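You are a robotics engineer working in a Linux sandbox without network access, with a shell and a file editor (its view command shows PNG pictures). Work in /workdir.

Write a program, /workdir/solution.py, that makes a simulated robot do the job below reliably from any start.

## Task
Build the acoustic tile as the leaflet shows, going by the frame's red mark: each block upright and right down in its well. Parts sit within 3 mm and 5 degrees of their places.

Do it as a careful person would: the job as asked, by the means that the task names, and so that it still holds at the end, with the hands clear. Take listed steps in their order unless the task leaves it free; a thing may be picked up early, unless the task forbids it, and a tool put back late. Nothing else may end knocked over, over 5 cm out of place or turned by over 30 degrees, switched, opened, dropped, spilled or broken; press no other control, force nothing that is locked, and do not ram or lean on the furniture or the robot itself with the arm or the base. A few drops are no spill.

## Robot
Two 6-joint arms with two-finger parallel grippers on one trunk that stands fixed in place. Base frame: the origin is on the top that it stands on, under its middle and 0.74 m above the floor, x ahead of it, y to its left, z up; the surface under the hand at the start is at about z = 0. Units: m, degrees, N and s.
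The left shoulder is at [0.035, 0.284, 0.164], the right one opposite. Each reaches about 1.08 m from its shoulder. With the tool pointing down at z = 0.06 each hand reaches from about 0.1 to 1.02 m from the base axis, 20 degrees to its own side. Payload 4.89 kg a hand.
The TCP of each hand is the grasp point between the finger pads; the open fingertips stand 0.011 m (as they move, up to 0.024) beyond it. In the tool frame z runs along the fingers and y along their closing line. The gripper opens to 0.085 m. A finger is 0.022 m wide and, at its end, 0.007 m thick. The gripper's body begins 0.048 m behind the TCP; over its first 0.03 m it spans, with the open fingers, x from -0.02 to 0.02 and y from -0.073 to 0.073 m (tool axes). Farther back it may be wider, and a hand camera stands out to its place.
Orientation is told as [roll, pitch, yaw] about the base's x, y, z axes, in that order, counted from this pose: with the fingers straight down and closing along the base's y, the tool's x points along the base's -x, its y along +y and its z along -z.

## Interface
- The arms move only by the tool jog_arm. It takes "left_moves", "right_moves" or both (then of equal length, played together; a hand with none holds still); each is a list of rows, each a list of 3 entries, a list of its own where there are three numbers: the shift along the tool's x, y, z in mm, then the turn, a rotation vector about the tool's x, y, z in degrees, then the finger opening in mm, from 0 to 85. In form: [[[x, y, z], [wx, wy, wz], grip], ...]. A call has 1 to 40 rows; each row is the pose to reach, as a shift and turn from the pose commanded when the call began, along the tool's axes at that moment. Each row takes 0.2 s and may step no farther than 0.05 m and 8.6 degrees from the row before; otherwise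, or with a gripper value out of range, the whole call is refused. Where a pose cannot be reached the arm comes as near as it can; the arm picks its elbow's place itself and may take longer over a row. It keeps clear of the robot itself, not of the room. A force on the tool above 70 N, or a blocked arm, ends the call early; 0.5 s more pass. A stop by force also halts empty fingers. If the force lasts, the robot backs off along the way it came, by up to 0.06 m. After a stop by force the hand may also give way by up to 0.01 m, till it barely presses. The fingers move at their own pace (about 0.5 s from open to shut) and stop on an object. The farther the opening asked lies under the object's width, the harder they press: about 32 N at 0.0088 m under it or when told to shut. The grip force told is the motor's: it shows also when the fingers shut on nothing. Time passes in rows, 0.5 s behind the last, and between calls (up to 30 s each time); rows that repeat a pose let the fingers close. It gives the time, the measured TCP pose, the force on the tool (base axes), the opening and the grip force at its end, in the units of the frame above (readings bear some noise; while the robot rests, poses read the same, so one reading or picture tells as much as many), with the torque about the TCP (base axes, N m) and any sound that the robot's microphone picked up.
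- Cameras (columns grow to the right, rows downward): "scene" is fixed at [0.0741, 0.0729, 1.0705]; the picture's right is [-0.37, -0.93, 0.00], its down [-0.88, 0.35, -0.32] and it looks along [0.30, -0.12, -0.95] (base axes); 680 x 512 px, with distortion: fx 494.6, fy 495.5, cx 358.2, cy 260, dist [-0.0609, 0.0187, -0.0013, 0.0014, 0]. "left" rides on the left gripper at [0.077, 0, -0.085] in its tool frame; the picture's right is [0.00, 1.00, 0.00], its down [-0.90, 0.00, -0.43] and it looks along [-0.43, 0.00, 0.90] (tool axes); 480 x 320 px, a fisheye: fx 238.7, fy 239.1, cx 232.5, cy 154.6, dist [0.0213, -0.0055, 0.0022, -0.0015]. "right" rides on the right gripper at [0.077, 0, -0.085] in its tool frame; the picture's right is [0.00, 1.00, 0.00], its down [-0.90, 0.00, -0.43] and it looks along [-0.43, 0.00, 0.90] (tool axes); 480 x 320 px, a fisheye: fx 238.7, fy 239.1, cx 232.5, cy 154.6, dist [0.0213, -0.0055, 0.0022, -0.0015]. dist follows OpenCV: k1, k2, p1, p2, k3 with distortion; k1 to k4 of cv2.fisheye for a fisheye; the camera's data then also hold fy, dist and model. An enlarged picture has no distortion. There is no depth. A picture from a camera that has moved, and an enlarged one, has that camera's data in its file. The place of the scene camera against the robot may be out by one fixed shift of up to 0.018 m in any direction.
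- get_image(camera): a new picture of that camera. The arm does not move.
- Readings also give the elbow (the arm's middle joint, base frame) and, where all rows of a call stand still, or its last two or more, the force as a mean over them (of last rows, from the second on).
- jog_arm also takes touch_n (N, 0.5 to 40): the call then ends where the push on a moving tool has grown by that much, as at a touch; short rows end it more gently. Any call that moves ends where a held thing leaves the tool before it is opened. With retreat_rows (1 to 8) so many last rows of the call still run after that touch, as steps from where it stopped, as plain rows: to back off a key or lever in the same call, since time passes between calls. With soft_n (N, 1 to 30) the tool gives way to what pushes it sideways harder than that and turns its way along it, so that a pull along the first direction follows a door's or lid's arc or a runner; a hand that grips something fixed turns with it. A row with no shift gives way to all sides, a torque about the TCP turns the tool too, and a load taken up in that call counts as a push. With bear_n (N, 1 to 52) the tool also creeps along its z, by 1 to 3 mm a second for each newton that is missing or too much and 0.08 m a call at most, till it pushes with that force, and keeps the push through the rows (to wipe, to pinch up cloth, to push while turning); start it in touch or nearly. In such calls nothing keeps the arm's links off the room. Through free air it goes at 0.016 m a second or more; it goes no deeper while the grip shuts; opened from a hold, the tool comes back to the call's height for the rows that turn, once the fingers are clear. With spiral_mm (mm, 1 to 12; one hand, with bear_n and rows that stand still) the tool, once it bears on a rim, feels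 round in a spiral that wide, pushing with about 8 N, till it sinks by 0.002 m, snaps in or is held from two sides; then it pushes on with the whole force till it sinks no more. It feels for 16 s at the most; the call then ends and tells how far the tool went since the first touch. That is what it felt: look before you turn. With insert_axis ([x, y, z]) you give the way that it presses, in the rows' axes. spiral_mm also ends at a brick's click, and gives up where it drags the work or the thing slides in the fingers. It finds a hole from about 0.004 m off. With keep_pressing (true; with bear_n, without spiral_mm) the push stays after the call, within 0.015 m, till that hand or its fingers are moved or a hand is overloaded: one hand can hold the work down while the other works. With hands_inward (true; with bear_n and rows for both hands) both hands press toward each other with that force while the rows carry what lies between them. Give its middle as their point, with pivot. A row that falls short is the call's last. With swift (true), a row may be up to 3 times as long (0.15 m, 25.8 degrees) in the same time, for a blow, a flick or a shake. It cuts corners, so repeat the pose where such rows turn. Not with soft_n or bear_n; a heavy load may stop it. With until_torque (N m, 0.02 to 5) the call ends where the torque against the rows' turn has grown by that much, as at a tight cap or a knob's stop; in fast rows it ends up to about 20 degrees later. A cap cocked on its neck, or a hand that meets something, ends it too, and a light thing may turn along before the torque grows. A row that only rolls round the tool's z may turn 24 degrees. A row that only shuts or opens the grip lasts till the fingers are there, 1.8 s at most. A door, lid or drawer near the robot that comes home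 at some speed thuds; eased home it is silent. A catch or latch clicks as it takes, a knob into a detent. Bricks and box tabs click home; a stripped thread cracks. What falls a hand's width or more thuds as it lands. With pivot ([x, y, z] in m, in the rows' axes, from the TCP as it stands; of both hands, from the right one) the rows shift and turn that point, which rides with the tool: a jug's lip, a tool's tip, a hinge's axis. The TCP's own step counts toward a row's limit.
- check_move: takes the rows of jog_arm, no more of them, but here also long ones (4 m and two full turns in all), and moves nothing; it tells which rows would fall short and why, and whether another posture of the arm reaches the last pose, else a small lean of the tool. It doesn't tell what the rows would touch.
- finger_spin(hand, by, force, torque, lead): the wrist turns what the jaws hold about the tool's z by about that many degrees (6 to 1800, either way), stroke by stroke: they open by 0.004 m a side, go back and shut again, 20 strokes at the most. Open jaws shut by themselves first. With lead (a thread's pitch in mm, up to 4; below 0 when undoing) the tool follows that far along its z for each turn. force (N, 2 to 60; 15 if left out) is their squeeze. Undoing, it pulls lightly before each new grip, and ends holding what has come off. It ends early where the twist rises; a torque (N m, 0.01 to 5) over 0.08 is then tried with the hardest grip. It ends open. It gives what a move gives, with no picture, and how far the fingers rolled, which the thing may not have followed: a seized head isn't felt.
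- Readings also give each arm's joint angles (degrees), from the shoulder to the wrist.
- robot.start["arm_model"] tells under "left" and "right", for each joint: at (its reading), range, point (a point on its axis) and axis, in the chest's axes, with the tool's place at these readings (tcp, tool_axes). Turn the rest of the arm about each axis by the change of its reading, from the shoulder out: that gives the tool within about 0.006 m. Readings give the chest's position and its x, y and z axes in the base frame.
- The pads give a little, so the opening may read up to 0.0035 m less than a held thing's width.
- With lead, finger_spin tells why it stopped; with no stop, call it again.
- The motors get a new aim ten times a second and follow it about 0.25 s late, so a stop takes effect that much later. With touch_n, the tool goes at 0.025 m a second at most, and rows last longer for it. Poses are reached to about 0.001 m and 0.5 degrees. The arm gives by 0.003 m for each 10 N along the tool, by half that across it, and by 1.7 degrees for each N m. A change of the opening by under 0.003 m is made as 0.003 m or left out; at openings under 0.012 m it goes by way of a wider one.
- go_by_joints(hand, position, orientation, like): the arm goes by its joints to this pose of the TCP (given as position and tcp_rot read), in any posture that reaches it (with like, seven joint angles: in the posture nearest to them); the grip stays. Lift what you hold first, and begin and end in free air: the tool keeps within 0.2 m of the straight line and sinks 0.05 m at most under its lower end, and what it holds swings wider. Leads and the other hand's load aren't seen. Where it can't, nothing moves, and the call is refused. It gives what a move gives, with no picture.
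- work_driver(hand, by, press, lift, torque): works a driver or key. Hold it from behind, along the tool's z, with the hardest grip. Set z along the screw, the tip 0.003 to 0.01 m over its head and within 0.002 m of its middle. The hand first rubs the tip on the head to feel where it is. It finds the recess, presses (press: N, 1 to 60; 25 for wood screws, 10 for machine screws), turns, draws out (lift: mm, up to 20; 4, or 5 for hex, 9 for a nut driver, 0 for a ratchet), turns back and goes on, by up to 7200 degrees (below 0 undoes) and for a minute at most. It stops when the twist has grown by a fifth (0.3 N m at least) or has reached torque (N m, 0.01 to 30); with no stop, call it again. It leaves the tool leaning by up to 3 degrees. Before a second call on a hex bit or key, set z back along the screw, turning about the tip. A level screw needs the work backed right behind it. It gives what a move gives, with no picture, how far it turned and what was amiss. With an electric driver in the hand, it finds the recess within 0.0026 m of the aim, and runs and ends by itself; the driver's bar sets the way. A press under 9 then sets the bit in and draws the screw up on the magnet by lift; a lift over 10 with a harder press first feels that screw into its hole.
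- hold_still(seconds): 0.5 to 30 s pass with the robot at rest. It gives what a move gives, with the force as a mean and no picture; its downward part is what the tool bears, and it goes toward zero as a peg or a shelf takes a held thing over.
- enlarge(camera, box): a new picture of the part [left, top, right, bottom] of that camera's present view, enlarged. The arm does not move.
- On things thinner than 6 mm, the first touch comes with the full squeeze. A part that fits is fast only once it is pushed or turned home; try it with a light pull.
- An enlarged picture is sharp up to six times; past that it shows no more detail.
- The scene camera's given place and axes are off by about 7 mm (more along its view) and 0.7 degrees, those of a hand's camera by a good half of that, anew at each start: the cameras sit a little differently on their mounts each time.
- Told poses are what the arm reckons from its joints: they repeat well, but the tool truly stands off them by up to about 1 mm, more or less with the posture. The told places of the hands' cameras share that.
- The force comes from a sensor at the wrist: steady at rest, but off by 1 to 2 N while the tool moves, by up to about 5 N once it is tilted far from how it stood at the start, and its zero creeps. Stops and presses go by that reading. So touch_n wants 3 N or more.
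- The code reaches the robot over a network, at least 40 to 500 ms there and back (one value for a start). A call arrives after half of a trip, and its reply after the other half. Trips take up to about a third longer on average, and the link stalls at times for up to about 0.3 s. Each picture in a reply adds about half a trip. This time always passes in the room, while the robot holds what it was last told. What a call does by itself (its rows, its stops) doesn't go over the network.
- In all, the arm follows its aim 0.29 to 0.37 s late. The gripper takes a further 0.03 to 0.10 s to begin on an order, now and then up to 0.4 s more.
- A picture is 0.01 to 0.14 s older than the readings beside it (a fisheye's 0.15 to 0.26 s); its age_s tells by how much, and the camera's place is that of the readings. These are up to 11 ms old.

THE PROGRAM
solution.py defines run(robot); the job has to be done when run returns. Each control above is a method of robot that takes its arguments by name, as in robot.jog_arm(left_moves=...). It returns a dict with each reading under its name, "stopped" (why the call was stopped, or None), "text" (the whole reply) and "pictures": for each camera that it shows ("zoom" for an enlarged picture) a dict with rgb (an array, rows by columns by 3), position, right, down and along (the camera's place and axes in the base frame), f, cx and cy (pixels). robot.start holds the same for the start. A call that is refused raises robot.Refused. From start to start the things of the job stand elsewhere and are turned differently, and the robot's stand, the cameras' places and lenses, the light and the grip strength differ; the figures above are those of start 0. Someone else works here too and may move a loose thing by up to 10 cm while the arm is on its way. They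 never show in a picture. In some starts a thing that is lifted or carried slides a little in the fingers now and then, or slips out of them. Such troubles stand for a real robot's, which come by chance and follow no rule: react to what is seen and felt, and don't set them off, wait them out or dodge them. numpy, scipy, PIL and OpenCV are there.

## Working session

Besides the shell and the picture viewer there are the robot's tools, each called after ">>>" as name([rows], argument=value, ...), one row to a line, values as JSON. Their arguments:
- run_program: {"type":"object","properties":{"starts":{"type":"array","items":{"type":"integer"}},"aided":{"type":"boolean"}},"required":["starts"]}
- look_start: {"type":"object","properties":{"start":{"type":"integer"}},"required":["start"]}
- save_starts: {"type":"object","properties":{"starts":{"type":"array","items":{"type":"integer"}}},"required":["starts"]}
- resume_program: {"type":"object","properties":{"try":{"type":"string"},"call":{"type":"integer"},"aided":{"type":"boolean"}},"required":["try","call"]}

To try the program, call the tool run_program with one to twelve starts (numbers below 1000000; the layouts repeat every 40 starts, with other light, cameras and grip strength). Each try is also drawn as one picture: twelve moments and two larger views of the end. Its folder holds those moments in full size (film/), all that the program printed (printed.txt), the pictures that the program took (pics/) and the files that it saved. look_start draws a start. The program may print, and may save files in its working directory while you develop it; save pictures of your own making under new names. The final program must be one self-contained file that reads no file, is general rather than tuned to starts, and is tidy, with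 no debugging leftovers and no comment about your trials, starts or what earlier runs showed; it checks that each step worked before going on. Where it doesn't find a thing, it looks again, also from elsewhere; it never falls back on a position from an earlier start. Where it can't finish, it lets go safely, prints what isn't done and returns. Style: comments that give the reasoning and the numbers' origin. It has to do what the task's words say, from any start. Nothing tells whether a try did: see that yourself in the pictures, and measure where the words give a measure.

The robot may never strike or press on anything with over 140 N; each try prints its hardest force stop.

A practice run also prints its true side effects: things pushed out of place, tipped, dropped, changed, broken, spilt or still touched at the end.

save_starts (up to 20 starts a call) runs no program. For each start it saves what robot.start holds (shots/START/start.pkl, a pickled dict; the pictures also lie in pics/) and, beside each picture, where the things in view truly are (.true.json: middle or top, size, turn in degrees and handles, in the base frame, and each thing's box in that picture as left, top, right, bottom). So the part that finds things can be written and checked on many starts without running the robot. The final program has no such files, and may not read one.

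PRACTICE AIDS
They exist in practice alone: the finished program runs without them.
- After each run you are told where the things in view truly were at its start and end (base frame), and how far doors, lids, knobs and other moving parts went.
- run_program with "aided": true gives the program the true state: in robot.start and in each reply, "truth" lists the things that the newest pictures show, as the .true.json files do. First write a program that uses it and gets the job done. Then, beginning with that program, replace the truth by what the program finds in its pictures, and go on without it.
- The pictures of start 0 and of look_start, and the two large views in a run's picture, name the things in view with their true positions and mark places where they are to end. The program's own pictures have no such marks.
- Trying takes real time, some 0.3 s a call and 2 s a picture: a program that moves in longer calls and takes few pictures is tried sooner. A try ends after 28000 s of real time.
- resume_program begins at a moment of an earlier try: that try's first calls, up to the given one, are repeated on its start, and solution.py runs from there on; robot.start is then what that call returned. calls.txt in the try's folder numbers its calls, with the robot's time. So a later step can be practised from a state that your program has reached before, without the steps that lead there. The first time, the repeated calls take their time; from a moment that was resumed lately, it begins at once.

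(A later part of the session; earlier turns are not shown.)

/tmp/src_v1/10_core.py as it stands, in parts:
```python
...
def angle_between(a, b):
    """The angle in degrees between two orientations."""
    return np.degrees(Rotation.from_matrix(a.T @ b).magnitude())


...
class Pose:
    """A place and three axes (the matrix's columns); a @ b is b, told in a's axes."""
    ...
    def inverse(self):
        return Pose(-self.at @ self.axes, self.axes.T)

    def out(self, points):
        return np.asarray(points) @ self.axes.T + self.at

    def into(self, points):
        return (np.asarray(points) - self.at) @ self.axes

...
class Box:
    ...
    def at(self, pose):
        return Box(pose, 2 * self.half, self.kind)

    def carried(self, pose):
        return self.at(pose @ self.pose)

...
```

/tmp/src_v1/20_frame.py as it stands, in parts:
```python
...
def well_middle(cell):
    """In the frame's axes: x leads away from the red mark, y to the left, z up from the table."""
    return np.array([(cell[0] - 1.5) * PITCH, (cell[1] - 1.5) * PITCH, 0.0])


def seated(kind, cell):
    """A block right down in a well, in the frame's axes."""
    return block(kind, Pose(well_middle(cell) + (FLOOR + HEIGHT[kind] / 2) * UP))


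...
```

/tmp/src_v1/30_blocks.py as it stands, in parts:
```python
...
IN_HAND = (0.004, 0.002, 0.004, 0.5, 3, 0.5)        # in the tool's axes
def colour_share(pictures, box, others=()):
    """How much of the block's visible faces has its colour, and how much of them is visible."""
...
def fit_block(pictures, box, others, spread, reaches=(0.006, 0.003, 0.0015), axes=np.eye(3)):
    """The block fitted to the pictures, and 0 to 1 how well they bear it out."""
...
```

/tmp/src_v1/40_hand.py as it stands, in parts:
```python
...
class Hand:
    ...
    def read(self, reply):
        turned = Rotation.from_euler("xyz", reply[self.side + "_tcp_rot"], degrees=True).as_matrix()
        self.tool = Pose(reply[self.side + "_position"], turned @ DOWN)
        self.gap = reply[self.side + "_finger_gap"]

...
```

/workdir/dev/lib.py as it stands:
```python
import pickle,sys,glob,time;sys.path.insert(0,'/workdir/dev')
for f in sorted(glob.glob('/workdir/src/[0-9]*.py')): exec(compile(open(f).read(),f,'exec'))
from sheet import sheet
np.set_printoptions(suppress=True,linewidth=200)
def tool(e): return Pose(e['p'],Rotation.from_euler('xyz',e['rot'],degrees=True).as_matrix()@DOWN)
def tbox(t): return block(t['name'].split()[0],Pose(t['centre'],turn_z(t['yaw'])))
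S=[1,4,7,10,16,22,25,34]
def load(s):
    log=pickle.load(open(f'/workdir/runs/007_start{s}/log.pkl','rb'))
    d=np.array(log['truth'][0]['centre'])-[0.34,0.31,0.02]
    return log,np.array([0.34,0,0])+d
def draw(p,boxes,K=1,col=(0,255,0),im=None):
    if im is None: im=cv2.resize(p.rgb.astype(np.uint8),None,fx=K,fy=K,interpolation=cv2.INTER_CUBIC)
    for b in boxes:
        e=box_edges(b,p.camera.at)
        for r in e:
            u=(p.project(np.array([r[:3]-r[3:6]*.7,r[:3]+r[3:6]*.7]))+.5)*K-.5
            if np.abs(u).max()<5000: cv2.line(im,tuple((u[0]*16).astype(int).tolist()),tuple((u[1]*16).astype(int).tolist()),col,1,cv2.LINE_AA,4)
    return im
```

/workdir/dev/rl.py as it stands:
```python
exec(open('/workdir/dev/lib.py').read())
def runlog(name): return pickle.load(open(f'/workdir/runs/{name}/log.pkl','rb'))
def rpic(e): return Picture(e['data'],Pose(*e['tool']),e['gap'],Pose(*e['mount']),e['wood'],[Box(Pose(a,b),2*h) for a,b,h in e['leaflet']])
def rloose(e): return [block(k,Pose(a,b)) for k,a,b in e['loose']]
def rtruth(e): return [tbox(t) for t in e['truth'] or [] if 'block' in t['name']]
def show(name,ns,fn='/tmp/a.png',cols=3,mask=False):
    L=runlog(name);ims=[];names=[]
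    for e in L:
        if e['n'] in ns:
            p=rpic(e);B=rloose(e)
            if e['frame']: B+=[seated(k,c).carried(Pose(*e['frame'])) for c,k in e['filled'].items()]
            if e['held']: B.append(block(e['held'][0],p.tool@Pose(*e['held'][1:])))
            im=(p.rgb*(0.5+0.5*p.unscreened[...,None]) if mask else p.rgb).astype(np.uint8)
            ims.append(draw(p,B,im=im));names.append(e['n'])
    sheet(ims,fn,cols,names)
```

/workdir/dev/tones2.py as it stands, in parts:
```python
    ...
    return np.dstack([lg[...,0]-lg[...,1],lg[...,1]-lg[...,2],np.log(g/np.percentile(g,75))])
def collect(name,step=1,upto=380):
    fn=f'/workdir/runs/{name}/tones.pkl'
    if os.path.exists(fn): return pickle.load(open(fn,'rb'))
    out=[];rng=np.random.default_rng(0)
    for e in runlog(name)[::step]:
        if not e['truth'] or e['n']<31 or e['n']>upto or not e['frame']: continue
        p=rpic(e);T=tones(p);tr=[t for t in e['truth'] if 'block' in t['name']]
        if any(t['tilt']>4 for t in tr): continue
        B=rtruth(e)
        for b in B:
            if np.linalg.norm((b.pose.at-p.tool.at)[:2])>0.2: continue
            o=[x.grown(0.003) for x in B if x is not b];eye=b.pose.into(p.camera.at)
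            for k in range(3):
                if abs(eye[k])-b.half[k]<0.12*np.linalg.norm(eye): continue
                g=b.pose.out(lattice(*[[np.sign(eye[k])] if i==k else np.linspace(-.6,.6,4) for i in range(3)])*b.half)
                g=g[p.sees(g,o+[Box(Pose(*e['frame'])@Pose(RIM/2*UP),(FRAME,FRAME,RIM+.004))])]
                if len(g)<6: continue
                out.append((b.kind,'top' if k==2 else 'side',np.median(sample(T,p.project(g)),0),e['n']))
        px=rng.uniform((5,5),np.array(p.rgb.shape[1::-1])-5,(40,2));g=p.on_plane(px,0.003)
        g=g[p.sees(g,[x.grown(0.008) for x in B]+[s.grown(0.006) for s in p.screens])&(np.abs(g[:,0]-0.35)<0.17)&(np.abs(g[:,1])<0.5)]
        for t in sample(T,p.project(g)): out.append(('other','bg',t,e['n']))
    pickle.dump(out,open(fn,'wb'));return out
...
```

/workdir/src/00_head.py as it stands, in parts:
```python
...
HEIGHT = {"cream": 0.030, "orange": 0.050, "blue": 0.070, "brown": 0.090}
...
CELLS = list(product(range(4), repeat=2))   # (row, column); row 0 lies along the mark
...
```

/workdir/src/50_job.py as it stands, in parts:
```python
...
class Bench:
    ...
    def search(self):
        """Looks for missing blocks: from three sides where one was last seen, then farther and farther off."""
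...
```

```bash
cd /workdir; awk 'NR%12==2' /tmp/mem.txt | head -12; pkill -f "seq 1 400"; cat > dev/odd.py <<'EOF'
import sys,re,glob,os
for d in sorted(sum([glob.glob(f'/workdir/runs/{a}*') for a in sys.argv[1:]],[])):
    fn=d+'/dbg.txt' if os.path.exists(d+'/dbg.txt') else d+'/printed.txt'
    print('==',d.split('/')[-1]);prev=''
    for l in open(fn):
        l=l.rstrip();odd=any(k in l for k in ('GONE','SEARCH [','SLIP','FAILED','ASIDE','STOP','SHORT','None','Trace','Error','Not fin','SOUND','discover','would fall'))
        m=re.search(r'lowered \[(.*?), (.*?), (.*?)\]',l)
        if m and (abs(float(m[3]))>3 or max(abs(float(m[1])),abs(float(m[2])))>1.2): odd=True
        m=re.search(r'held moved \[(.*?)\] turn (\S+) merit (\S+).*ERR\[(.*?)\]',l)
        if m and (max(abs(float(v)) for v in m[1].split(','))>2.5 or float(m[2])>1.8 or float(m[3])<0.72 or max(abs(float(v)) for v in m[4].split(','))>2.5): odd=True
        m=re.search(r'share (\S+) seen (\d+)',l)
        if m and (float(m[1])<0.8 or int(m[2])<25): odd=True
        m=re.search(r'filled (\d+)',l)
        if m:
            if m[1]==prev: odd=True
            prev=m[1]
        if 'survey' in l and 'survey 16 missing [] cr bl or br br or bl cr or br cr bl bl cr br or clutter 1' not in l: odd=True
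        if odd: print(l.replace('the force on the tool changed by as much as was asked; the commanded pose now lies on the row','touch')[:200])
EOF
python3 dev/odd.py 012
```

```text
03:35:04 Mem: 3984 348 3289 13 570 3636 n=1 0.18 0.08 0.10 2/127 3112
03:41:04 Mem: 3984 1028 2850 13 329 2956 n=17 0.64 0.42 0.23 2/170 3297
03:47:05 Mem: 3984 1158 2712 13 338 2826 n=17 0.12 0.30 0.25 1/170 3409
03:53:05 Mem: 3984 1303 2581 13 325 2681 n=17 0.35 0.30 0.26 2/167 3518
03:59:06 Mem: 3984 675 2878 13 662 3309 n=7 0.21 0.29 0.27 2/141 3667
== 012_start0
[ 196.4 #105]   lowered [-0.1, -0.0, 11.1] 0.3 [0.2, -0.1, -0.4] 0.04
[ 208.8 #114]   lowered [0.1, -0.1, 11.2] 0.2 [-0.8, 1.0, 0.1] 0.04
[ 298.1 #168]   GONE ['blue@[340.6, 229.7, 40.1] tilt0.0 yaw1']
[ 298.1 #168]   PICK FAILED 0.056
[ 298.1 #168] SEARCH ['blue'] [0.3406295  0.2296839  0.04013396]
[ 301.3 #171]   discover 1 0.6s ['blue@[337.5, 319.1, 40.1] tilt0.0 yaw2 ERR[0.5, -0.9, 0.1] truetilt 0'] []
[ 584.0 #334]   lowered [0.3, 0.5, 10.3] 0.3 [-0.3, 0.5, -0.3] 0.04
== 012_start11
[ 181.2 #101]   held moved [0.5, -0.4, -0.1] turn 1.2 merit 1.00 in tool [-2.1, -0.4, 30.8] ERR[1.4, 0.1, -2.7] truetilt 5
[ 189.4 #105]   lowered [1.3, 0.1, -1.5] 0.4 [3.8, 2.0, 2.3] 0.0399
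[ 220.3 #125]   let go; filled 4 loose 12
[ 246.9 #144]   let go; filled 4 loose 12
[ 249.3 #147]   GONE ['orange@[362.5, -116.5, 47.5] tilt0.0 yaw1']
[ 249.3 #147]   PICK FAILED 0.0561
[ 249.3 #147] SEARCH ['orange'] [ 0.36246323 -0.11653692  0.04751826]
[ 251.8 #150]   discover 1 0.0s [] [(2, 0)]
[ 309.1 #187]   let go; filled 5 loose 11
[ 323.1 #198]   held moved [-0.4, -0.6, 2.2] turn 2.2 merit 0.96 in tool [-2.2, -0.6, 21.9] ERR[-0.0, -0.6, -0.3] truetilt 2
[ 336.0 #206]   let go; filled 5 loose 11
[ 349.7 #217]   held moved [-1.4, -0.6, 3.4] turn 3.0 merit 1.00 in tool [-2.7, -0.6, 24.4] ERR[0.4, -0.9, -1.0] truetilt 3
[ 398.0 #245]   let go; filled 6 loose 10
== 012_start2
[ 275.6 #160]   held moved [1.5, 0.7, -4.5] turn 0.7 merit 0.87 in tool [2.1, 0.7, 14.6] ERR[-1.6, 0.8, 4.6] truetilt 0
[ 283.4 #164]   lowered [-0.7, 0.3, 16.3] 0.1 [-0.1, -0.3, -0.2] 0.04
[ 287.0 #168]   held moved [-2.6, -0.2, 5.3] turn 1.1 merit 1.00 in tool [-0.5, 0.4, 19.9] ERR[0.7, 1.0, -1.0] truetilt 1
== 012_start3
[  88.3 #45]   held moved [-1.1, -0.1, 2.9] turn 1.0 merit 0.95 in tool [-1.3, -0.1, 31.0] ERR[-0.3, -1.1, 0.3] truetilt 1
[  94.8 #49]   lowered [-0.4, -0.0, 11.4] 0.5 [0.1, -0.8, -0.5] 0.04
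[ 107.5 #58]   lowered [0.3, -0.3, 11.6] 0.2 [-0.2, -0.4, -0.3] 0.04
[ 268.6 #142]   let go; filled 4 loose 12
[ 368.2 #198]   let go; filled 6 loose 10
== 012_start5
[ 172.3 #100]   held moved [0.1, 1.0, 0.0] turn 0.3 merit 1.00 in tool [-2.9, 1.0, 29.3] ERR[2.7, 1.4, -3.4] truetilt 5
[ 181.9 #106]   lowered [2.4, -0.3, 1.2] 0.2 [5.1, 1.1, 10.2] 0.04
[ 185.4 #109]   let go; filled 3 loose 13
[ 200.0 #120]   held moved [-1.8, 0.6, -2.0] turn 20.8 merit 0.89 in tool [-2.7, 0.6, 26.0] ERR[1.2, 0.3, 0.6] truetilt 21
[ 200.0 #121] check: right hand would fall short: row 9, 10, 11, 12, 13 (row 9: the arm would meet the robot's body; short by 0.033 m and 8.0 degrees; another posture of the arm reaches the l
[ 212.7 #130]   let go; filled 3 loose 13
[ 463.8 #290]   lowered [0.6, 0.5, 11.1] 0.2 [1.2, 0.4, -0.4] 0.04
[ 568.5 #355]   let go; filled 14 loose 1 MISSING ['brown']
[ 568.5 #355] SEARCH ['brown'] [ 0.40603144 -0.02760985  0.06024373]
[ 570.9 #358]   discover 1 0.0s [] [(3, 2)]
== 012_start6
[ 110.6 #63]   held moved [0.0, -0.3, 3.4] turn 0.2 merit 0.97 in tool [0.4, -0.3, 28.2] ERR[-0.0, 0.5, -0.5] truetilt 0
[ 201.8 #117]   held moved [1.1, -0.3, 27.4] turn 5.6 merit 0.96 in tool [1.6, -0.3, 46.6] ERR[1.3, -0.3, -0.9] truetilt 6
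== 012_start8
[  78.5 #45]   held moved [-1.5, -0.6, 5.5] turn 2.1 merit 0.84 in tool [-1.5, -0.6, 33.7] ERR[-0.0, -0.8, -1.3] truetilt 3
[  84.4 #49]   lowered [-0.4, 0.3, 10.7] 0.5 [-0.9, -0.5, 0.7] 0.04
[  88.4 #53]   held moved [-1.0, 0.2, 1.0] turn 3.8 merit 0.95 in tool [-2.6, -0.4, 34.7] ERR[-0.3, -0.8, -0.5] truetilt 5
[ 124.2 #73]   held moved [-0.3, 0.2, 5.0] turn 2.2 merit 0.92 in tool [0.8, 0.2, 27.9] ERR[-0.1, 0.1, 0.4] truetilt 2
[ 187.6 #109]   held moved [0.0, -0.2, 0.4] turn 0.3 merit 1.00 in tool [-2.0, -0.2, 30.7] ERR[1.1, -0.8, -3.1] truetilt 4
[ 217.7 #128] STOP stopped in row 13 (right hand): the held thing left the tool; the commanded pose is now the measured one [0.3612, -0.0672, 0.1278] [0.3, -0.1, 0.3] 0.0288
[ 217.7 #128] SOUND heard thud
[ 218.7 #129]   SLIPPED [361.2, -67.2, 127.8]
[ 218.7 #129] SEARCH ['orange'] [ 0.3612 -0.0672  0.1278]
[ 220.8 #132]   discover 1 0.1s [] []
[ 225.4 #135]   discover 2 2.6s ['orange@[311.4, -23.4, 48.3] tilt69.5 yaw-1 ERR[-0.6, -0.4, -0.7] truetilt 69'] []
[ 262.0 #146]   held moved [-1.2, 0.3, 2.0] turn 0.4 merit 1.00 in tool [-3.2, 0.3, 25.5] ERR[-1.2, -0.6, -2.8] truetilt 1
[ 262.0 #146]   frame [338.6, -0.7, 0.3] -0.5 share 0.76 seen 42
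[ 304.5 #172]   let go; filled 5 loose 11
[ 617.6 #366]   held moved [-0.1, 0.1, 4.5] turn 0.2 merit 0.80 in tool [0.1, 0.1, 44.2] ERR[0.3, 0.5, -0.1] truetilt 0
== 012_start9
[  63.8 #40] survey 17 missing [] cr bl or br br or bl cr or br cr bl bl cr br or clutter 0
[  74.7 #43]   GONE ['cream@[451.5, -455.5, 19.0] tilt0.0 yaw88']
[  74.7 #43]   PICK FAILED 0.056
[ 276.2 #158]   GONE ['blue@[340.9, 229.6, 39.6] tilt0.0 yaw91']
[ 276.2 #158]   PICK FAILED 0.056
[ 276.2 #158] SEARCH ['blue'] [0.34088432 0.229647   0.03959458]
[ 279.1 #161]   discover 1 0.4s ['blue@[333.9, 284.1, 40.4] tilt0.0 yaw-1 ERR[-0.1, -0.9, 0.4] truetilt 0'] []
[ 576.3 #340]   let go; filled 15 loose 0 MISSING ['brown']
[ 576.3 #340] SEARCH ['brown'] [0.27217537 0.06637254 0.06022943]
[ 578.8 #343]   discover 1 0.3s [] []
[ 583.5 #346]   discover 2 3.1s [] [(0, 3)]
```

```bash
cd /workdir && awk '/#9[0-9]\]|#1[0-3][0-9]\]|#14[0-9]\]/' runs/012_start5/printed.txt | cut -c1-220; echo; awk '/#9[0-9]\]|#1[0-9][0-9]\]|#2[0-5][0-9]\]/' runs/012_start11/printed.txt | grep -v "frame\|picked" | cut -c1-200
```

```text
[ 155.3 #90] plan  1.7s right cream@[340.0, -279.6, 18.8] tilt0.0 yaw5 cost 8.4 tilt 22 yaw 5 open 49 held [0.0, 0.0, 29.0]
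[ 168.7 #97]   picked 0.04
[ 172.3 #100]   held moved [0.1, 1.0, 0.0] turn 0.3 merit 1.00 in tool [-2.9, 1.0, 29.3] ERR[2.7, 1.4, -3.4] truetilt 5
[ 172.3 #100]   frame [340.8, -49.1, 0.3] -0.3 share 0.98 seen 118
[ 181.9 #106]   lowered [2.4, -0.3, 1.2] 0.2 [5.1, 1.1, 10.2] 0.04
[ 185.4 #109]   let go; filled 3 loose 13  
[ 185.4 #110] plan  0.3s right cream@[410.4, -71.8, 35.9] tilt0.0 yaw-0 cost 2.0 tilt 0 yaw -0 open 56 held [0.0, 0.0, 24.6]
[ 197.5 #117]   picked 0.04
[ 200.0 #120]   held moved [-1.8, 0.6, -2.0] turn 20.8 merit 0.89 in tool [-2.7, 0.6, 26.0] ERR[1.2, 0.3, 0.6] truetilt 21
[ 200.0 #120]   frame [340.7, -49.4, 0.3] -0.2 share 0.95 seen 87
[ 200.0 #121] check: right hand would fall short: row 9, 10, 11, 12, 13 (row 9: the arm would meet the robot's body; short by 0.033 m and 8.0 degrees; another posture of the arm reaches the l
[ 204.7 #124]   held moved [-0.2, 0.1, 0.5] turn 0.5 merit 1.00 in tool [-3.0, 0.7, 26.5] ERR[1.5, 1.2, 0.3] truetilt 0
[ 209.7 #127]   lowered [0.5, 0.8, 0.3] 0.2 [0.1, 0.3, 0.1] 0.04
[ 212.7 #130]   let go; filled 3 loose 13  
[ 212.7 #131] plan  0.7s right cream@[194.7, -118.2, 15.0] tilt0.0 yaw-0 cost 2.5 tilt 0 yaw -0 open 56 held [0.0, 0.0, 24.6]
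[ 225.9 #138]   picked 0.04
[ 229.8 #141]   held moved [-0.3, 0.5, 0.7] turn 1.0 merit 0.90 in tool [0.0, 0.5, 24.5] ERR[1.4, 0.3, 0.4] truetilt 1
[ 229.8 #141]   frame [340.8, -49.3, 0.4] -0.2 share 0.99 seen 82
[ 237.9 #146]   lowered [0.3, -0.5, 0.2] 0.3 [0.6, -0.2, 1.1] 0.04
[ 241.0 #149]   let go; filled 4 loose 12  

[ 163.6 #91] plan  1.9s right cream@[338.1, -281.2, 19.5] tilt0.0 yaw6 cost 8.5 tilt 22 yaw 6 open 49 held [0.0, -0.0, 29.0]
[ 181.2 #101]   held moved [0.5, -0.4, -0.1] turn 1.2 merit 1.00 in tool [-2.1, -0.4, 30.8] ERR[1.4, 0.1, -2.7] truetilt 5
[ 189.4 #105]   lowered [1.3, 0.1, -1.5] 0.4 [3.8, 2.0, 2.3] 0.0399
[ 192.6 #108]   let go; filled 4 loose 12  
[ 192.6 #109] plan  0.3s right orange@[261.8, -281.3, 27.8] tilt0.0 yaw-4 cost 1.3 tilt 0 yaw -4 open 56 held [0.0, 0.0, 19.6]
[ 210.2 #119]   held moved [-0.1, -0.7, 0.5] turn 0.4 merit 0.91 in tool [-0.0, -0.7, 19.9] ERR[0.4, -0.3, -1.4] truetilt 0
[ 216.9 #122]   lowered [0.7, -0.3, -1.1] 0.2 [0.1, -0.8, 1.0] 0.0399
[ 220.3 #125]   let go; filled 4 loose 12  
[ 220.3 #126] plan  0.2s right orange@[363.2, -117.4, 44.8] tilt0.0 yaw1 cost 1.0 tilt 0 yaw 1 open 56 held [0.0, 0.0, 19.6]
[ 234.9 #136]   held moved [0.7, -0.5, -1.0] turn 0.7 merit 0.91 in tool [-0.6, -0.5, 19.8] ERR[0.1, 0.2, 1.2] truetilt 1
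[ 243.5 #141]   lowered [0.2, 0.2, 2.1] 0.4 [0.7, -0.8, 0.6] 0.0399
[ 246.9 #144]   let go; filled 4 loose 12  
[ 246.9 #145] plan  0.2s right orange@[362.5, -116.5, 47.5] tilt0.0 yaw1 cost 1.0 tilt 0 yaw 1 open 56 held [0.0, 0.0, 19.6]
[ 249.3 #147]   GONE ['orange@[362.5, -116.5, 47.5] tilt0.0 yaw1']
[ 249.3 #147]   PICK FAILED 0.0561
[ 249.3 #147] SEARCH ['orange'] [ 0.36246323 -0.11653692  0.04751826]
[ 251.8 #150]   discover 1 0.0s [] [(2, 0)]
[ 251.8 #150] SEARCHED, missing []
[ 251.8 #151] plan  0.5s right orange@[340.3, -440.0, 29.0] tilt0.0 yaw94 cost 2.4 tilt 0 yaw 4 open 56 held [0.0, 0.0, 31.1]
[ 270.7 #161]   held moved [-0.0, -0.8, 1.0] turn 0.4 merit 0.96 in tool [-0.4, -0.8, 32.2] ERR[0.1, -1.0, -1.1] truetilt 0
[ 279.4 #165]   lowered [0.4, 0.1, -1.3] 0.2 [-0.1, 0.1, 0.2] 0.0399
[ 282.6 #168]   let go; filled 5 loose 11  
[ 282.6 #169] plan  0.2s right orange@[318.2, -72.5, 45.1] tilt0.0 yaw92 cost 1.1 tilt 0 yaw 2 open 56 held [0.0, 0.0, 19.6]
[ 296.3 #179]   held moved [-0.3, -0.6, 2.0] turn 1.8 merit 1.00 in tool [-2.4, -0.6, 22.6] ERR[-0.1, -0.7, -0.8] truetilt 2
[ 305.6 #184]   lowered [0.3, -0.1, -0.2] 0.3 [0.4, 0.3, 1.4] 0.0399
[ 309.1 #187]   let go; filled 5 loose 11  
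[ 309.1 #188] plan  0.2s right orange@[318.4, -72.7, 44.7] tilt0.0 yaw91 cost 1.1 tilt 0 yaw 1 open 56 held [0.0, 0.0, 19.6]
[ 323.1 #198]   held moved [-0.4, -0.6, 2.2] turn 2.2 merit 0.96 in tool [-2.2, -0.6, 21.9] ERR[-0.0, -0.6, -0.3] truetilt 2
[ 332.5 #203]   lowered [-0.1, 0.5, -0.4] 0.4 [0.4, 0.3, 0.9] 0.0399
[ 336.0 #206]   let go; filled 5 loose 11  
[ 336.0 #207] plan  0.2s right orange@[315.2, -72.0, 47.5] tilt0.0 yaw92 cost 1.1 tilt 0 yaw 2 open 56 held [0.0, 0.0, 19.6]
[ 349.7 #217]   held moved [-1.4, -0.6, 3.4] turn 3.0 merit 1.00 in tool [-2.7, -0.6, 24.4] ERR[0.4, -0.9, -1.0] truetilt 3
[ 359.2 #222]   lowered [0.1, 0.1, -1.2] 0.3 [-0.6, -0.1, 0.3] 0.0399
[ 362.6 #225]   let go; filled 6 loose 10  
[ 367.4 #227] plan  0.3s left orange@[263.2, 179.6, 29.0] tilt0.0 yaw-2 cost 2.9 tilt 0 yaw -2 open 56 held [0.0, 0.0, 19.6]
[ 385.0 #237]   held moved [-0.5, -0.1, 0.3] turn 0.2 merit 1.00 in tool [-0.9, -0.1, 20.6] ERR[0.1, -0.4, -0.9] truetilt 1
[ 394.6 #242]   lowered [0.5, -0.4, -0.5] 0.3 [-0.1, 0.2, 0.9] 0.0399
[ 398.0 #245]   let go; filled 6 loose 10  
[ 398.0 #246] plan  0.2s left orange@[273.6, -27.9, 46.5] tilt0.0 yaw1 cost 1.1 tilt 0 yaw -89 open 56 held [0.0, 0.0, 19.6]
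[ 414.2 #256]   held moved [-0.4, -0.3, 2.1] turn 1.8 merit 0.96 in tool [0.7, -0.3, 22.2] ERR[0.1, 0.8, -0.1] truetilt 2
```

```bash
cd /workdir && python3 - <<'EOF'
exec(open('/workdir/dev/rl.py').read())
print([e['n'] for e in runlog('012_start5')][:40])
show('012_start5',(92,95,96,100,109,113,116,120,123))
EOF
```

```text
[6, 9, 12, 15, 18, 21, 25, 28, 31, 34, 37, 40, 45, 53, 57, 60, 65, 71, 74, 77, 82, 88, 92, 95, 100, 109, 112, 115, 120, 124, 130, 133, 136, 141, 149, 152, 155, 160, 168, 171]
```

View /tmp/a.png

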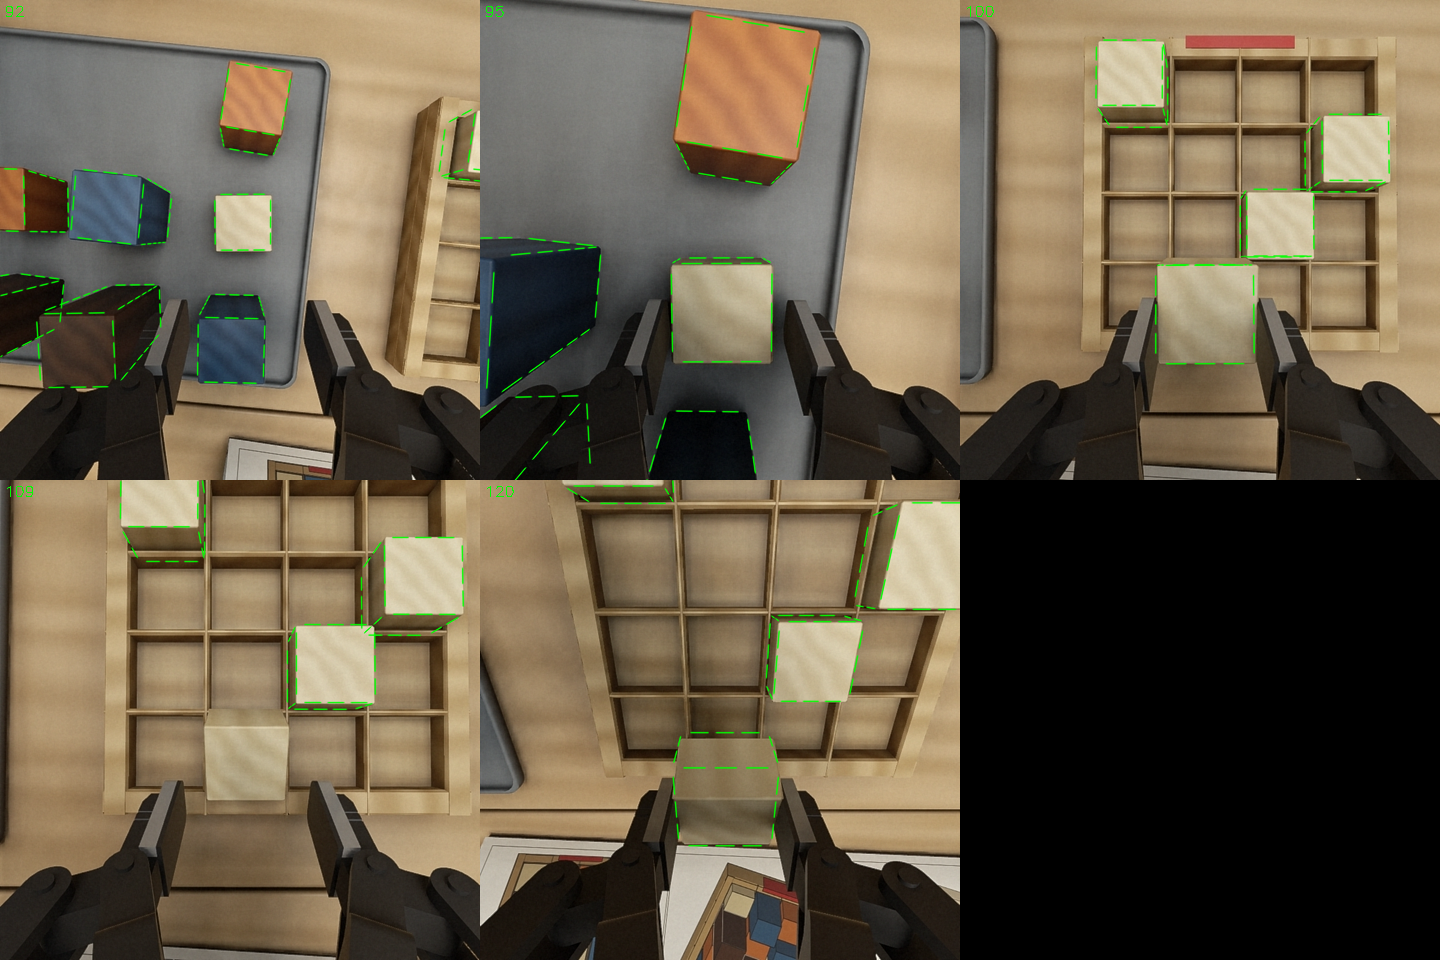

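```bash
cd /workdir && cat > dev/pairs.py <<'EOF'
exec(open('/workdir/dev/rl.py').read())
import os
def pairs(pat):
    """(name, pick entry, box before, hover entries, let-go entry)"""
    for d in sorted(glob.glob(f'/workdir/runs/{pat}*')):
        name=d.split('/')[-1];L=runlog(name)
        for i,e in enumerate(L[:-2]):
            if not e['held'] and L[i+1]['held']:
                j=i+1
                while j<len(L) and L[j]['held']: j+=1
                B=[b for b in rloose(e) if b.kind==L[i+1]['held'][0]]
                if B: yield name,e,min(B,key=lambda b:np.linalg.norm(b.pose.at-e['tool'][0])),L[i+1:j],L[j] if j<len(L) else None
def tr(e,b):
    T=[t for t in e['truth'] or [] if t['name'].startswith(b.kind)]
    return min(T,key=lambda t:np.linalg.norm(t['centre']-b.pose.at))
EOF
cat > dev/t19.py <<'EOF'
exec(open('/workdir/dev/pairs.py').read())
rows=[]
for name,e,box,H,after in pairs('012'):
    if box.pose.tilt>0.1 or box.pose.at[2]-box.half[2]>0.008: continue
    p=rpic(e);others=[b for b in rloose(e) if np.linalg.norm(b.pose.at-box.pose.at)>1e-6]
    lv,m0=fit_block([p],box,others,(0.004,0.004,0.0003,0,0,3))
    held=lv.carried(p.tool.inverse());held.pose.at[1]=0
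    h=H[0];q=rpic(h);exp=held.carried(q.tool);t=tr(h,exp)
    tight,mt=fit_block([q],exp,[],(0.0001,0.002,0.0001,0.3,0.05,0.3),(0.003,0.0015),axes=q.tool.axes)
    free,mf=fit_block([q],exp,[],IN_HAND,axes=q.tool.axes)
    mid,mm=fit_block([q],exp,[],(0.0004,0.002,0.002,0.3,0.7,0.3),axes=q.tool.axes)
    sw=lambda b:Rotation.from_matrix(b.pose.axes@exp.pose.axes.T).as_rotvec(degrees=True)@q.tool.axes[:,1]
    d=lambda b:((b.pose.at-exp.pose.at)@q.tool.axes*1000)[[0,2]].round(1)
    rows.append((name,h['n'],box.kind,round(p.tool.tilt),'exp-true',((exp.pose.at-t['centre'])*1000).round(1),f'm {mt:.2f} {mm:.2f} {mf:.2f}','mid',d(mid),round(sw(mid),1),'free',d(free),round(sw(free),1),((lv.pose.at-box.pose.at)*1000).round(1)))
pickle.dump(rows,open('/tmp/rows.pkl','wb'))
for r in rows:
    if r[2]=='cream' or abs(r[5][2])>2 or abs(r[12])>1 or abs(r[11][1])>1.5: print(*r)
for k in HEIGHT:
    R=[r for r in rows if r[2]==k and abs(r[5][2])<2.3]
    print(k,len(R),'exp',np.mean([r[5] for r in R],0).round(2),np.std([r[5] for r in R],0).round(2),'mid',np.mean([np.r_[r[8],r[9]] for r in R],0).round(2),np.std([np.r_[r[8],r[9]] for r in R],0).round(2),'free',np.mean([np.r_[r[11],r[12]] for r in R],0).round(2),np.std([np.r_[r[11],r[12]] for r in R],0).round(2))
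EOF
python3 dev/t19.py | sed 's/012_start//' | cut -c1-170
```

```text
0 45 cream 10 exp-true [ 0.1 -0.3  0.4] m 0.89 0.89 0.89 mid [-0.1 -0.1] 0.1 free [-0.4  0.3] 0.3 [-0.3  0.6 -0.1]
0 65 cream 0 exp-true [ 0.6 -0.5 -0.4] m 1.00 1.00 1.00 mid [0.  0.4] -0.2 free [0.1 0.3] -0.5 [ 0.1 -0.2  0. ]
0 82 cream 10 exp-true [ 0.5  0.4 -0.1] m 1.00 1.00 1.00 mid [0.2 0.7] 0.0 free [0.4 0.4] 0.2 [0.1 0.2 0. ]
0 101 cream 0 exp-true [ 0.9 -0.5  0.5] m 0.91 0.88 0.93 mid [0.4 0.8] -0.3 free [ 1.  -0.1] -0.5 [ 0.1  0.1 -0. ]
11 45 cream 10 exp-true [-0.8  0.2 -0.1] m 0.95 0.95 0.95 mid [-0.2 -0.4] -0.1 free [-0.6  0. ] -0.2 [ 0.1  0.2 -0.1]
11 63 cream 0 exp-true [ 0.2 -0.  -0.7] m 0.95 0.95 1.00 mid [ 0.1 -0.2] -0.2 free [ 0.4 -0.4] -0.2 [-0.2 -0.5  0.1]
11 81 cream 10 exp-true [-0.4  0.3  0.4] m 0.89 0.89 0.89 mid [-0.2 -0. ] 0.1 free [-0.5  0.4] 0.2 [-0.1 -0.4 -0. ]
11 101 cream 22 exp-true [ 0.5  0.5 -0.1] m 0.89 0.89 1.00 mid [-0.2  0.7] 0.4 free [-2.4  1.8] -4.7 [ 0.1  0.  -0.1]
11 386 brown 0 exp-true [ 0.3  0.5 -1.4] m 0.89 1.00 1.00 mid [0.3 0.1] 0.6 free [ 0.7 -0.1] 1.1 [ 0.4 -0.   0. ]
2 45 cream 10 exp-true [-0.1  0.5  0.3] m 0.95 0.95 0.95 mid [-0.   0.5] 0.1 free [-0.1  0.7] 0.1 [ 0.1  0.2 -0.1]
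2 65 cream 10 exp-true [0.2 0.2 0.8] m 0.74 1.00 0.68 mid [0.1 0.6] -0.1 free [ 0.8 -0.9] -0.3 [ 0.1  0.3 -0.1]
2 83 cream 10 exp-true [-0.4  0.4  0.2] m 1.00 1.00 1.00 mid [-0.1  0.7] 0.1 free [-0.3  1. ] 0.4 [ 0.1 -0.1 -0.1]
2 103 cream 22 exp-true [ 0.8  0.2 -1.8] m 0.89 0.95 1.00 mid [ 0.1 -0.1] 0.2 free [-1.  0.] -3.7 [ 0.6 -0.2 -0. ]
2 160 orange 0 exp-true [ 0.3  0.2 -0.3] m 0.91 0.96 0.96 mid [-0.1 -0.1] 0.0 free [ 1.7 -4.7] -0.8 [-0.1  0.   0.2]
3 45 cream 10 exp-true [-1.1 -1.   4.4] m 0.74 0.95 0.95 mid [-0.3  2.4] -0.2 free [-1.3  3.8] -0.6 [-0.2 -0.1 -0.1]
3 80 cream 0 exp-true [-0.1 -0.5 -0.7] m 1.00 1.00 1.00 mid [0.1 0.3] -0.2 free [0.3 0.1] -0.5 [-0.  -0.5 -0. ]
3 97 cream 10 exp-true [-0.5 -0.9  4.1] m 0.37 0.95 1.00 mid [0.1 2.5] -0.2 free [0.  2.7] -0.4 [-0.2 -0.3 -0.1]
3 116 cream 22 exp-true [ 0.4 -0.6 -1.1] m 0.95 0.95 1.00 mid [0.2 0.5] 0.2 free [-1.5  0.9] -5.3 [ 0.3 -0.4  0. ]
5 45 cream 10 exp-true [ 1.3 -0.1 -0. ] m 1.00 1.00 1.00 mid [0.1 0.3] 0.2 free [0.2 0.2] 0.5 [0.5 0.2 0. ]
5 65 cream 0 exp-true [-1.3 -0.3  0.1] m 0.82 0.82 0.86 mid [-0.2 -0. ] -0.1 free [-0.7  0.6] -0.2 [-0.4  0.2 -0. ]
5 82 cream 10 exp-true [-0.3 -0.4 -0.4] m 0.86 0.86 0.86 mid [-0.2  0.5] 0.1 free [-0.5  1. ] 0.1 [ 0.   0.4 -0. ]
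5 100 cream 22 exp-true [ 1.4  0.4 -1.6] m 0.95 1.00 1.00 mid [0.1 0.2] 0.4 free [-2.   0.9] -5.1 [0.5 0.2 0. ]
5 141 cream 0 exp-true [ 2.  -0.2  0.2] m 0.84 0.91 0.86 mid [0.2 0.4] -0.1 free [ 0.5 -0.1] -0.2 [0.6 0.1 0.2]
6 45 cream 10 exp-true [1.4 0.5 0.2] m 0.89 0.89 0.89 mid [0.1 0.5] 0.1 free [0.2 0.4] 0.2 [-0.1  0.4  0. ]
6 63 cream 0 exp-true [0.3 0.8 2.8] m 0.51 0.97 0.97 mid [0.1 3.4] -0.2 free [0.2 3.3] -0.3 [-0.1 -0.2  0. ]
6 81 cream 10 exp-true [-1.   0.2  0.3] m 0.84 0.84 0.83 mid [-0.2  0.2] 0.1 free [-0.7  0.8] 0.2 [-0.  -0.3 -0.1]
6 99 cream 22 exp-true [ 0.7 -0.7 -0.8] m 0.95 0.89 1.00 mid [-0.2 -0.3] 0.2 free [-2.2  0.8] -4.2 [ 0.2  0.1 -0. ]
6 117 orange 0 exp-true [ 2.9 -0.1 26. ] m 0.35 0.57 0.57 mid [-0.  -1.8] -0.1 free [-0.1 -1.9] -0.8 [ 0.1 -0.4  0.1]
6 190 blue 0 exp-true [0.2 0.7 0.9] m 0.82 0.87 0.87 mid [-0.1  1.4] 0.1 free [-0.2  1.6] 0.2 [-0.1 -0.1 -0.1]
8 45 cream 10 exp-true [-0.9 -0.1  5.1] m 0.58 0.68 0.79 mid [0.  0.6] -0.1 free [0.7 0.1] -2.0 [ 0.3  0.3 -0.1]
8 73 cream 0 exp-true [ 0.3 -0.2  4.7] m 0.32 0.97 0.97 mid [0.3 4.5] -0.5 free [0.5 4.4] -1.4 [0.6 0.1 0.2]
8 91 cream 10 exp-true [-0.2 -0.  -1.1] m 0.96 0.96 0.96 mid [0.  0.9] 0.1 free [0.1 0.9] 0.4 [0.3 0.6 0. ]
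8 109 cream 22 exp-true [ 0.1 -0.5 -1.1] m 0.89 0.89 1.00 mid [-0.1  0.6] 0.3 free [-1.7  1.2] -3.9 [ 0.3  0.3 -0.1]
8 366 brown 0 exp-true [-0.1  0.4  4.8] m 0.50 0.66 0.59 mid [0.1 0.6] -0.1 free [0.9 0.7] 0.1 [ 0.   0.1 -0. ]
9 54 cream 10 exp-true [ 0.  -0.   0.4] m 0.89 0.95 0.95 mid [0.1 0.2] -0.0 free [ 0.3 -0.1] -0.1 [ 0.3 -0.   0. ]
9 74 cream 0 exp-true [ 0.3  0.2 -0.8] m 0.95 1.00 0.95 mid [0. 0.] -0.2 free [ 0. -0.] -0.3 [ 0.1 -0.1  0.1]
9 91 cream 10 exp-true [-0.1 -0.8 -0.1] m 1.00 1.00 1.00 mid [0.  0.6] 0.0 free [-0.   0.7] 0.1 [ 0.2  0.2 -0.1]
9 110 cream 22 exp-true [-0.4  0.4 -0.9] m 0.89 0.84 1.00 mid [0.  0.6] 0.0 free [-1.1  0.9] -4.0 [ 0.5  0.1 -0. ]
cream 28 exp [ 0.22 -0.04 -0.29] [0.74 0.4  0.66] mid [0.   0.33 0.04] [0.15 0.34 0.18] free [-0.41  0.45 -1.11] [0.88 0.55 1.94]
orange 30 exp [-0.02 -0.07 -0.06] [0.59 0.43 0.64] mid [-0.1   0.23  0.03] [0.17 0.59 0.12] free [-0.12  0.17  0.02] [0.58 1.26 0.3 ]
blue 32 exp [ 0.12 -0.01  0.07] [0.66 0.47 0.46] mid [-0.15  0.57  0.13] [0.17 0.44 0.13] free [-0.33  0.84  0.23] [0.33 0.5  0.16]
brown 31 exp [ 0.32 -0.11 -0.6 ] [0.67 0.35 0.55] mid [0.05 0.16 0.26] [0.17 0.43 0.17] free [0.06 0.18 0.36] [0.34 0.52 0.24]
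```

```bash
cd /workdir && cat > dev/t20.py <<'EOF'
exec(open('/workdir/dev/pairs.py').read())
PAT=dict(zip(CELLS,[{'cr':'cream','bl':'blue','or':'orange','br':'brown'}[k] for k in 'cr bl or br br or bl cr or br cr bl bl cr br or'.split()]))
R=[];N=[]
SP=(0.001,0.001,0.0004,0,0,1)
for name,e,box,H,a in pairs(sys.argv[1]):
    if a is None: continue
    p=rpic(a);F=Pose(*a['frame']);others=rloose(a)+[seated(k,c).carried(F) for c,k in a['filled'].items()]
    T=[t for t in a['truth'] if t['name'].startswith(box.kind) and np.abs(F.into(t['centre'])[:2]).max()<0.09 and not any(np.linalg.norm(o.pose.at-t['centre'])<0.01 for o in others)]
    if not T: continue
    t=T[0];cell=min(CELLS,key=lambda c:np.linalg.norm(F.out(well_middle(c))[:2]-t['centre'][:2]))
    s=seated(box.kind,cell).carried(F)
    f,m=fit_block([p],s,others,SP,(0.003,0.0015))
    col,vis=colour_share([p],f,others)
    r=(name[4:],a['n'],box.kind,round(m,2),'col',round(float(col),2),((f.pose.at-s.pose.at)*1000).round(1),round(angle_between(f.pose.axes,s.pose.axes),1),'true',((t['centre']-s.pose.at)*1000).round(1),t['tilt']);R.append(r)
    if m<0.75 or np.abs(r[6]).max()>1.5 or t['tilt']>2: print(*r)
    for c in CELLS:
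        if c!=cell and c not in a['filled']:
            for k in HEIGHT:
                s2=seated(k,c).carried(F);f2,m2=fit_block([p],s2,others+[s],SP,(0.003,0.0015));N.append(m2)
                if m2>0.5 : print('   empty',name,a['n'],c,k,round(m2,2),((f2.pose.at-s2.pose.at)*1000).round(1))
print(len(R),np.percentile([r[3] for r in R],[0,2,10,50]).round(2),np.std([r[6] for r in R],0),len(N),np.percentile(N,[90,99,100]).round(2))
EOF
python3 dev/t20.py 012 | cut -c1-150 | tail -60
```

```text
start5 355 brown 0.6 col 0.4 [-0.4 -0.1 -0.1] 0.2 true [ 0.2 -0.5 -0. ] 0
start5 375 brown 0.64 col 0.47 [-0.5  0.2  0.1] 0.0 true [-0.   0.1 -0. ] 0
   empty 012_start6 87 (0, 2) cream 0.66 [ 1.   0.1 -0. ]
   empty 012_start6 87 (1, 2) cream 1.0 [0.3 0.5 0.1]
   empty 012_start6 106 (1, 1) cream 0.64 [-1.  -0.1 -0. ]
   empty 012_start6 106 (2, 1) cream 0.84 [1.4 0.3 0.1]
   empty 012_start6 106 (3, 3) cream 0.61 [-1.1  0.  -0. ]
   empty 012_start6 125 (0, 1) cream 0.59 [ 0.5 -1.3  0. ]
   empty 012_start6 125 (1, 0) cream 0.69 [-1.2 -0.6 -0.1]
   empty 012_start6 142 (0, 1) cream 0.89 [-0.5 -0.6  0.2]
   empty 012_start6 179 (1, 2) cream 0.69 [-0.   1.2 -0.2]
   empty 012_start6 198 (0, 3) cream 1.0 [ 0.7 -0.   0.1]
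   empty 012_start6 235 (1, 0) cream 0.67 [-0.1  0.2  0.2]
   empty 012_start6 235 (2, 1) cream 0.51 [-1.3 -2.4 -0.2]
start6 254 blue 0.6 col 0.5 [-0.1 -0.3  0.1] 0.1 true [-0.3  0.2  0. ] 0
   empty 012_start6 254 (1, 0) orange 0.67 [-0.1  1.3 -0. ]
   empty 012_start6 290 (0, 3) cream 0.67 [ 0.3 -0.   0.1]
start6 309 brown 0.74 col 0.44 [-0.4  0.2 -0.1] 0.2 true [0. 0. 0.] 0
start6 327 brown 0.66 col 0.46 [-0.1  0.1  0.2] 0.0 true [-0.1 -0.3  0. ] 0
   empty 012_start8 97 (0, 1) cream 0.52 [0.1 1.8 0. ]
   empty 012_start8 97 (0, 2) cream 0.53 [ 1.2 -0.3  0.2]
   empty 012_start8 97 (1, 1) cream 0.66 [ 0.7  2.  -0.2]
   empty 012_start8 97 (1, 2) cream 1.0 [ 0.6 -0.   0.1]
   empty 012_start8 118 (1, 1) cream 0.52 [-0.9  0.   0. ]
   empty 012_start8 118 (2, 1) cream 0.74 [ 1.6  0.8 -0. ]
   empty 012_start8 118 (2, 3) cream 0.51 [ 1.6  0.6 -0.1]
   empty 012_start8 154 (1, 2) cream 1.0 [0.6 0.1 0.2]
   empty 012_start8 172 (1, 0) cream 0.89 [-2.   0.5  0. ]
   empty 012_start8 190 (0, 1) cream 0.68 [ 0.8 -0.6 -0.1]
   empty 012_start8 190 (1, 0) cream 0.89 [-1.7  0.2 -0. ]
   empty 012_start8 227 (1, 2) cream 0.63 [ 0.2  0.8 -0.2]
   empty 012_start8 244 (0, 3) cream 1.0 [ 0.9 -0.3  0. ]
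   empty 012_start8 244 (1, 2) cream 0.61 [-1.4  1.6 -0. ]
   empty 012_start8 283 (1, 0) cream 0.83 [-0.3 -0.   0.1]
   empty 012_start8 283 (2, 1) cream 0.66 [-1.7 -2.4 -0. ]
   empty 012_start8 337 (0, 3) cream 0.53 [ 0.6 -0.   0. ]
start8 372 brown 0.65 col 0.48 [-0.2 -0.3  0.3] 0.3 true [-0.2 -0.   0. ] 0
   empty 012_start9 80 (0, 3) cream 0.61 [-0.9  0.6  0.1]
   empty 012_start9 98 (0, 2) cream 0.71 [ 0.9  0.2 -0. ]
   empty 012_start9 98 (1, 0) cream 0.5 [ 0.3 -0.6  0. ]
   empty 012_start9 98 (1, 2) cream 1.0 [0.2 0.6 0.2]
   empty 012_start9 117 (1, 1) cream 0.56 [-1.  -0.1  0. ]
   empty 012_start9 117 (2, 1) cream 0.74 [ 1.4  0.4 -0. ]
   empty 012_start9 117 (2, 3) cream 0.53 [1.5 1.3 0.2]
   empty 012_start9 136 (0, 1) cream 0.68 [ 0.9 -1.3 -0. ]
   empty 012_start9 136 (1, 0) cream 0.89 [-1.6 -0.1 -0.1]
start9 154 orange 0.74 col 0.88 [0.1 0.  0. ] 0.3 true [0.7 0.4 0. ] 0
   empty 012_start9 154 (0, 1) cream 0.89 [-1.3 -0.3  0. ]
   empty 012_start9 197 (0, 3) cream 0.7 [-0.2 -0.4  0. ]
   empty 012_start9 197 (1, 2) cream 0.71 [-0.4  1.1 -0.1]
   empty 012_start9 215 (0, 3) cream 1.0 [ 0.4 -0.1  0. ]
   empty 012_start9 215 (1, 2) cream 0.6 [-1.4  0.4 -0.1]
   empty 012_start9 232 (0, 1) cream 0.69 [-1.1  2.1 -0.1]
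   empty 012_start9 251 (1, 0) cream 1.0 [-0.3 -0.3  0.2]
   empty 012_start9 251 (2, 1) cream 0.51 [-2.  -1.8 -0.1]
start9 268 blue 0.67 col 0.5 [-0.4  0.5  0.2] 0.1 true [0.3 0.5 0. ] 0
   empty 012_start9 303 (0, 3) cream 0.64 [0.1 0.  0. ]
   empty 012_start9 321 (0, 3) cream 0.65 [ 1.2 -0.1 -0. ]
start9 340 brown 0.59 col 0.43 [-0.4 -0.3  0.2] 0.0 true [-0.3 -0.1  0. ] 0
137 [0.42 0.6  0.73 0.91] [0.40655558 0.33271383 0.1012943 ] 4208 [0.22 0.83 1.  ]
```

```bash
cd /workdir && sed -i 's/upto=380/upto=2000/' dev/tones2.py && python3 dev/tones2.py 011_start1 $(ls runs | grep 012)
```

```text
cream top 1014 {'cream': 0.91, 'orange': 0.0, 'blue': 0.0, 'brown': 0.0, 'pale': 0.06, 'other': 0.03}
cream side 894 {'cream': 0.08, 'orange': 0.01, 'blue': 0.0, 'brown': 0.0, 'pale': 0.01, 'other': 0.91}
orange top 845 {'cream': 0.0, 'orange': 1.0, 'blue': 0.0, 'brown': 0.0, 'pale': 0.0, 'other': 0.0}
orange side 685 {'cream': 0.0, 'orange': 0.98, 'blue': 0.0, 'brown': 0.02, 'pale': 0.0, 'other': 0.0}
blue top 575 {'cream': 0.0, 'orange': 0.0, 'blue': 0.99, 'brown': 0.0, 'pale': 0.0, 'other': 0.01}
blue side 676 {'cream': 0.0, 'orange': 0.0, 'blue': 0.59, 'brown': 0.06, 'pale': 0.0, 'other': 0.34}
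brown top 437 {'cream': 0.0, 'orange': 0.09, 'blue': 0.0, 'brown': 0.89, 'pale': 0.01, 'other': 0.01}
brown side 717 {'cream': 0.0, 'orange': 0.23, 'blue': 0.0, 'brown': 0.66, 'pale': 0.0, 'other': 0.11}
other bg 11050 {'cream': 0.21, 'orange': 0.01, 'blue': 0.0, 'brown': 0.01, 'pale': 0.07, 'other': 0.69}
```

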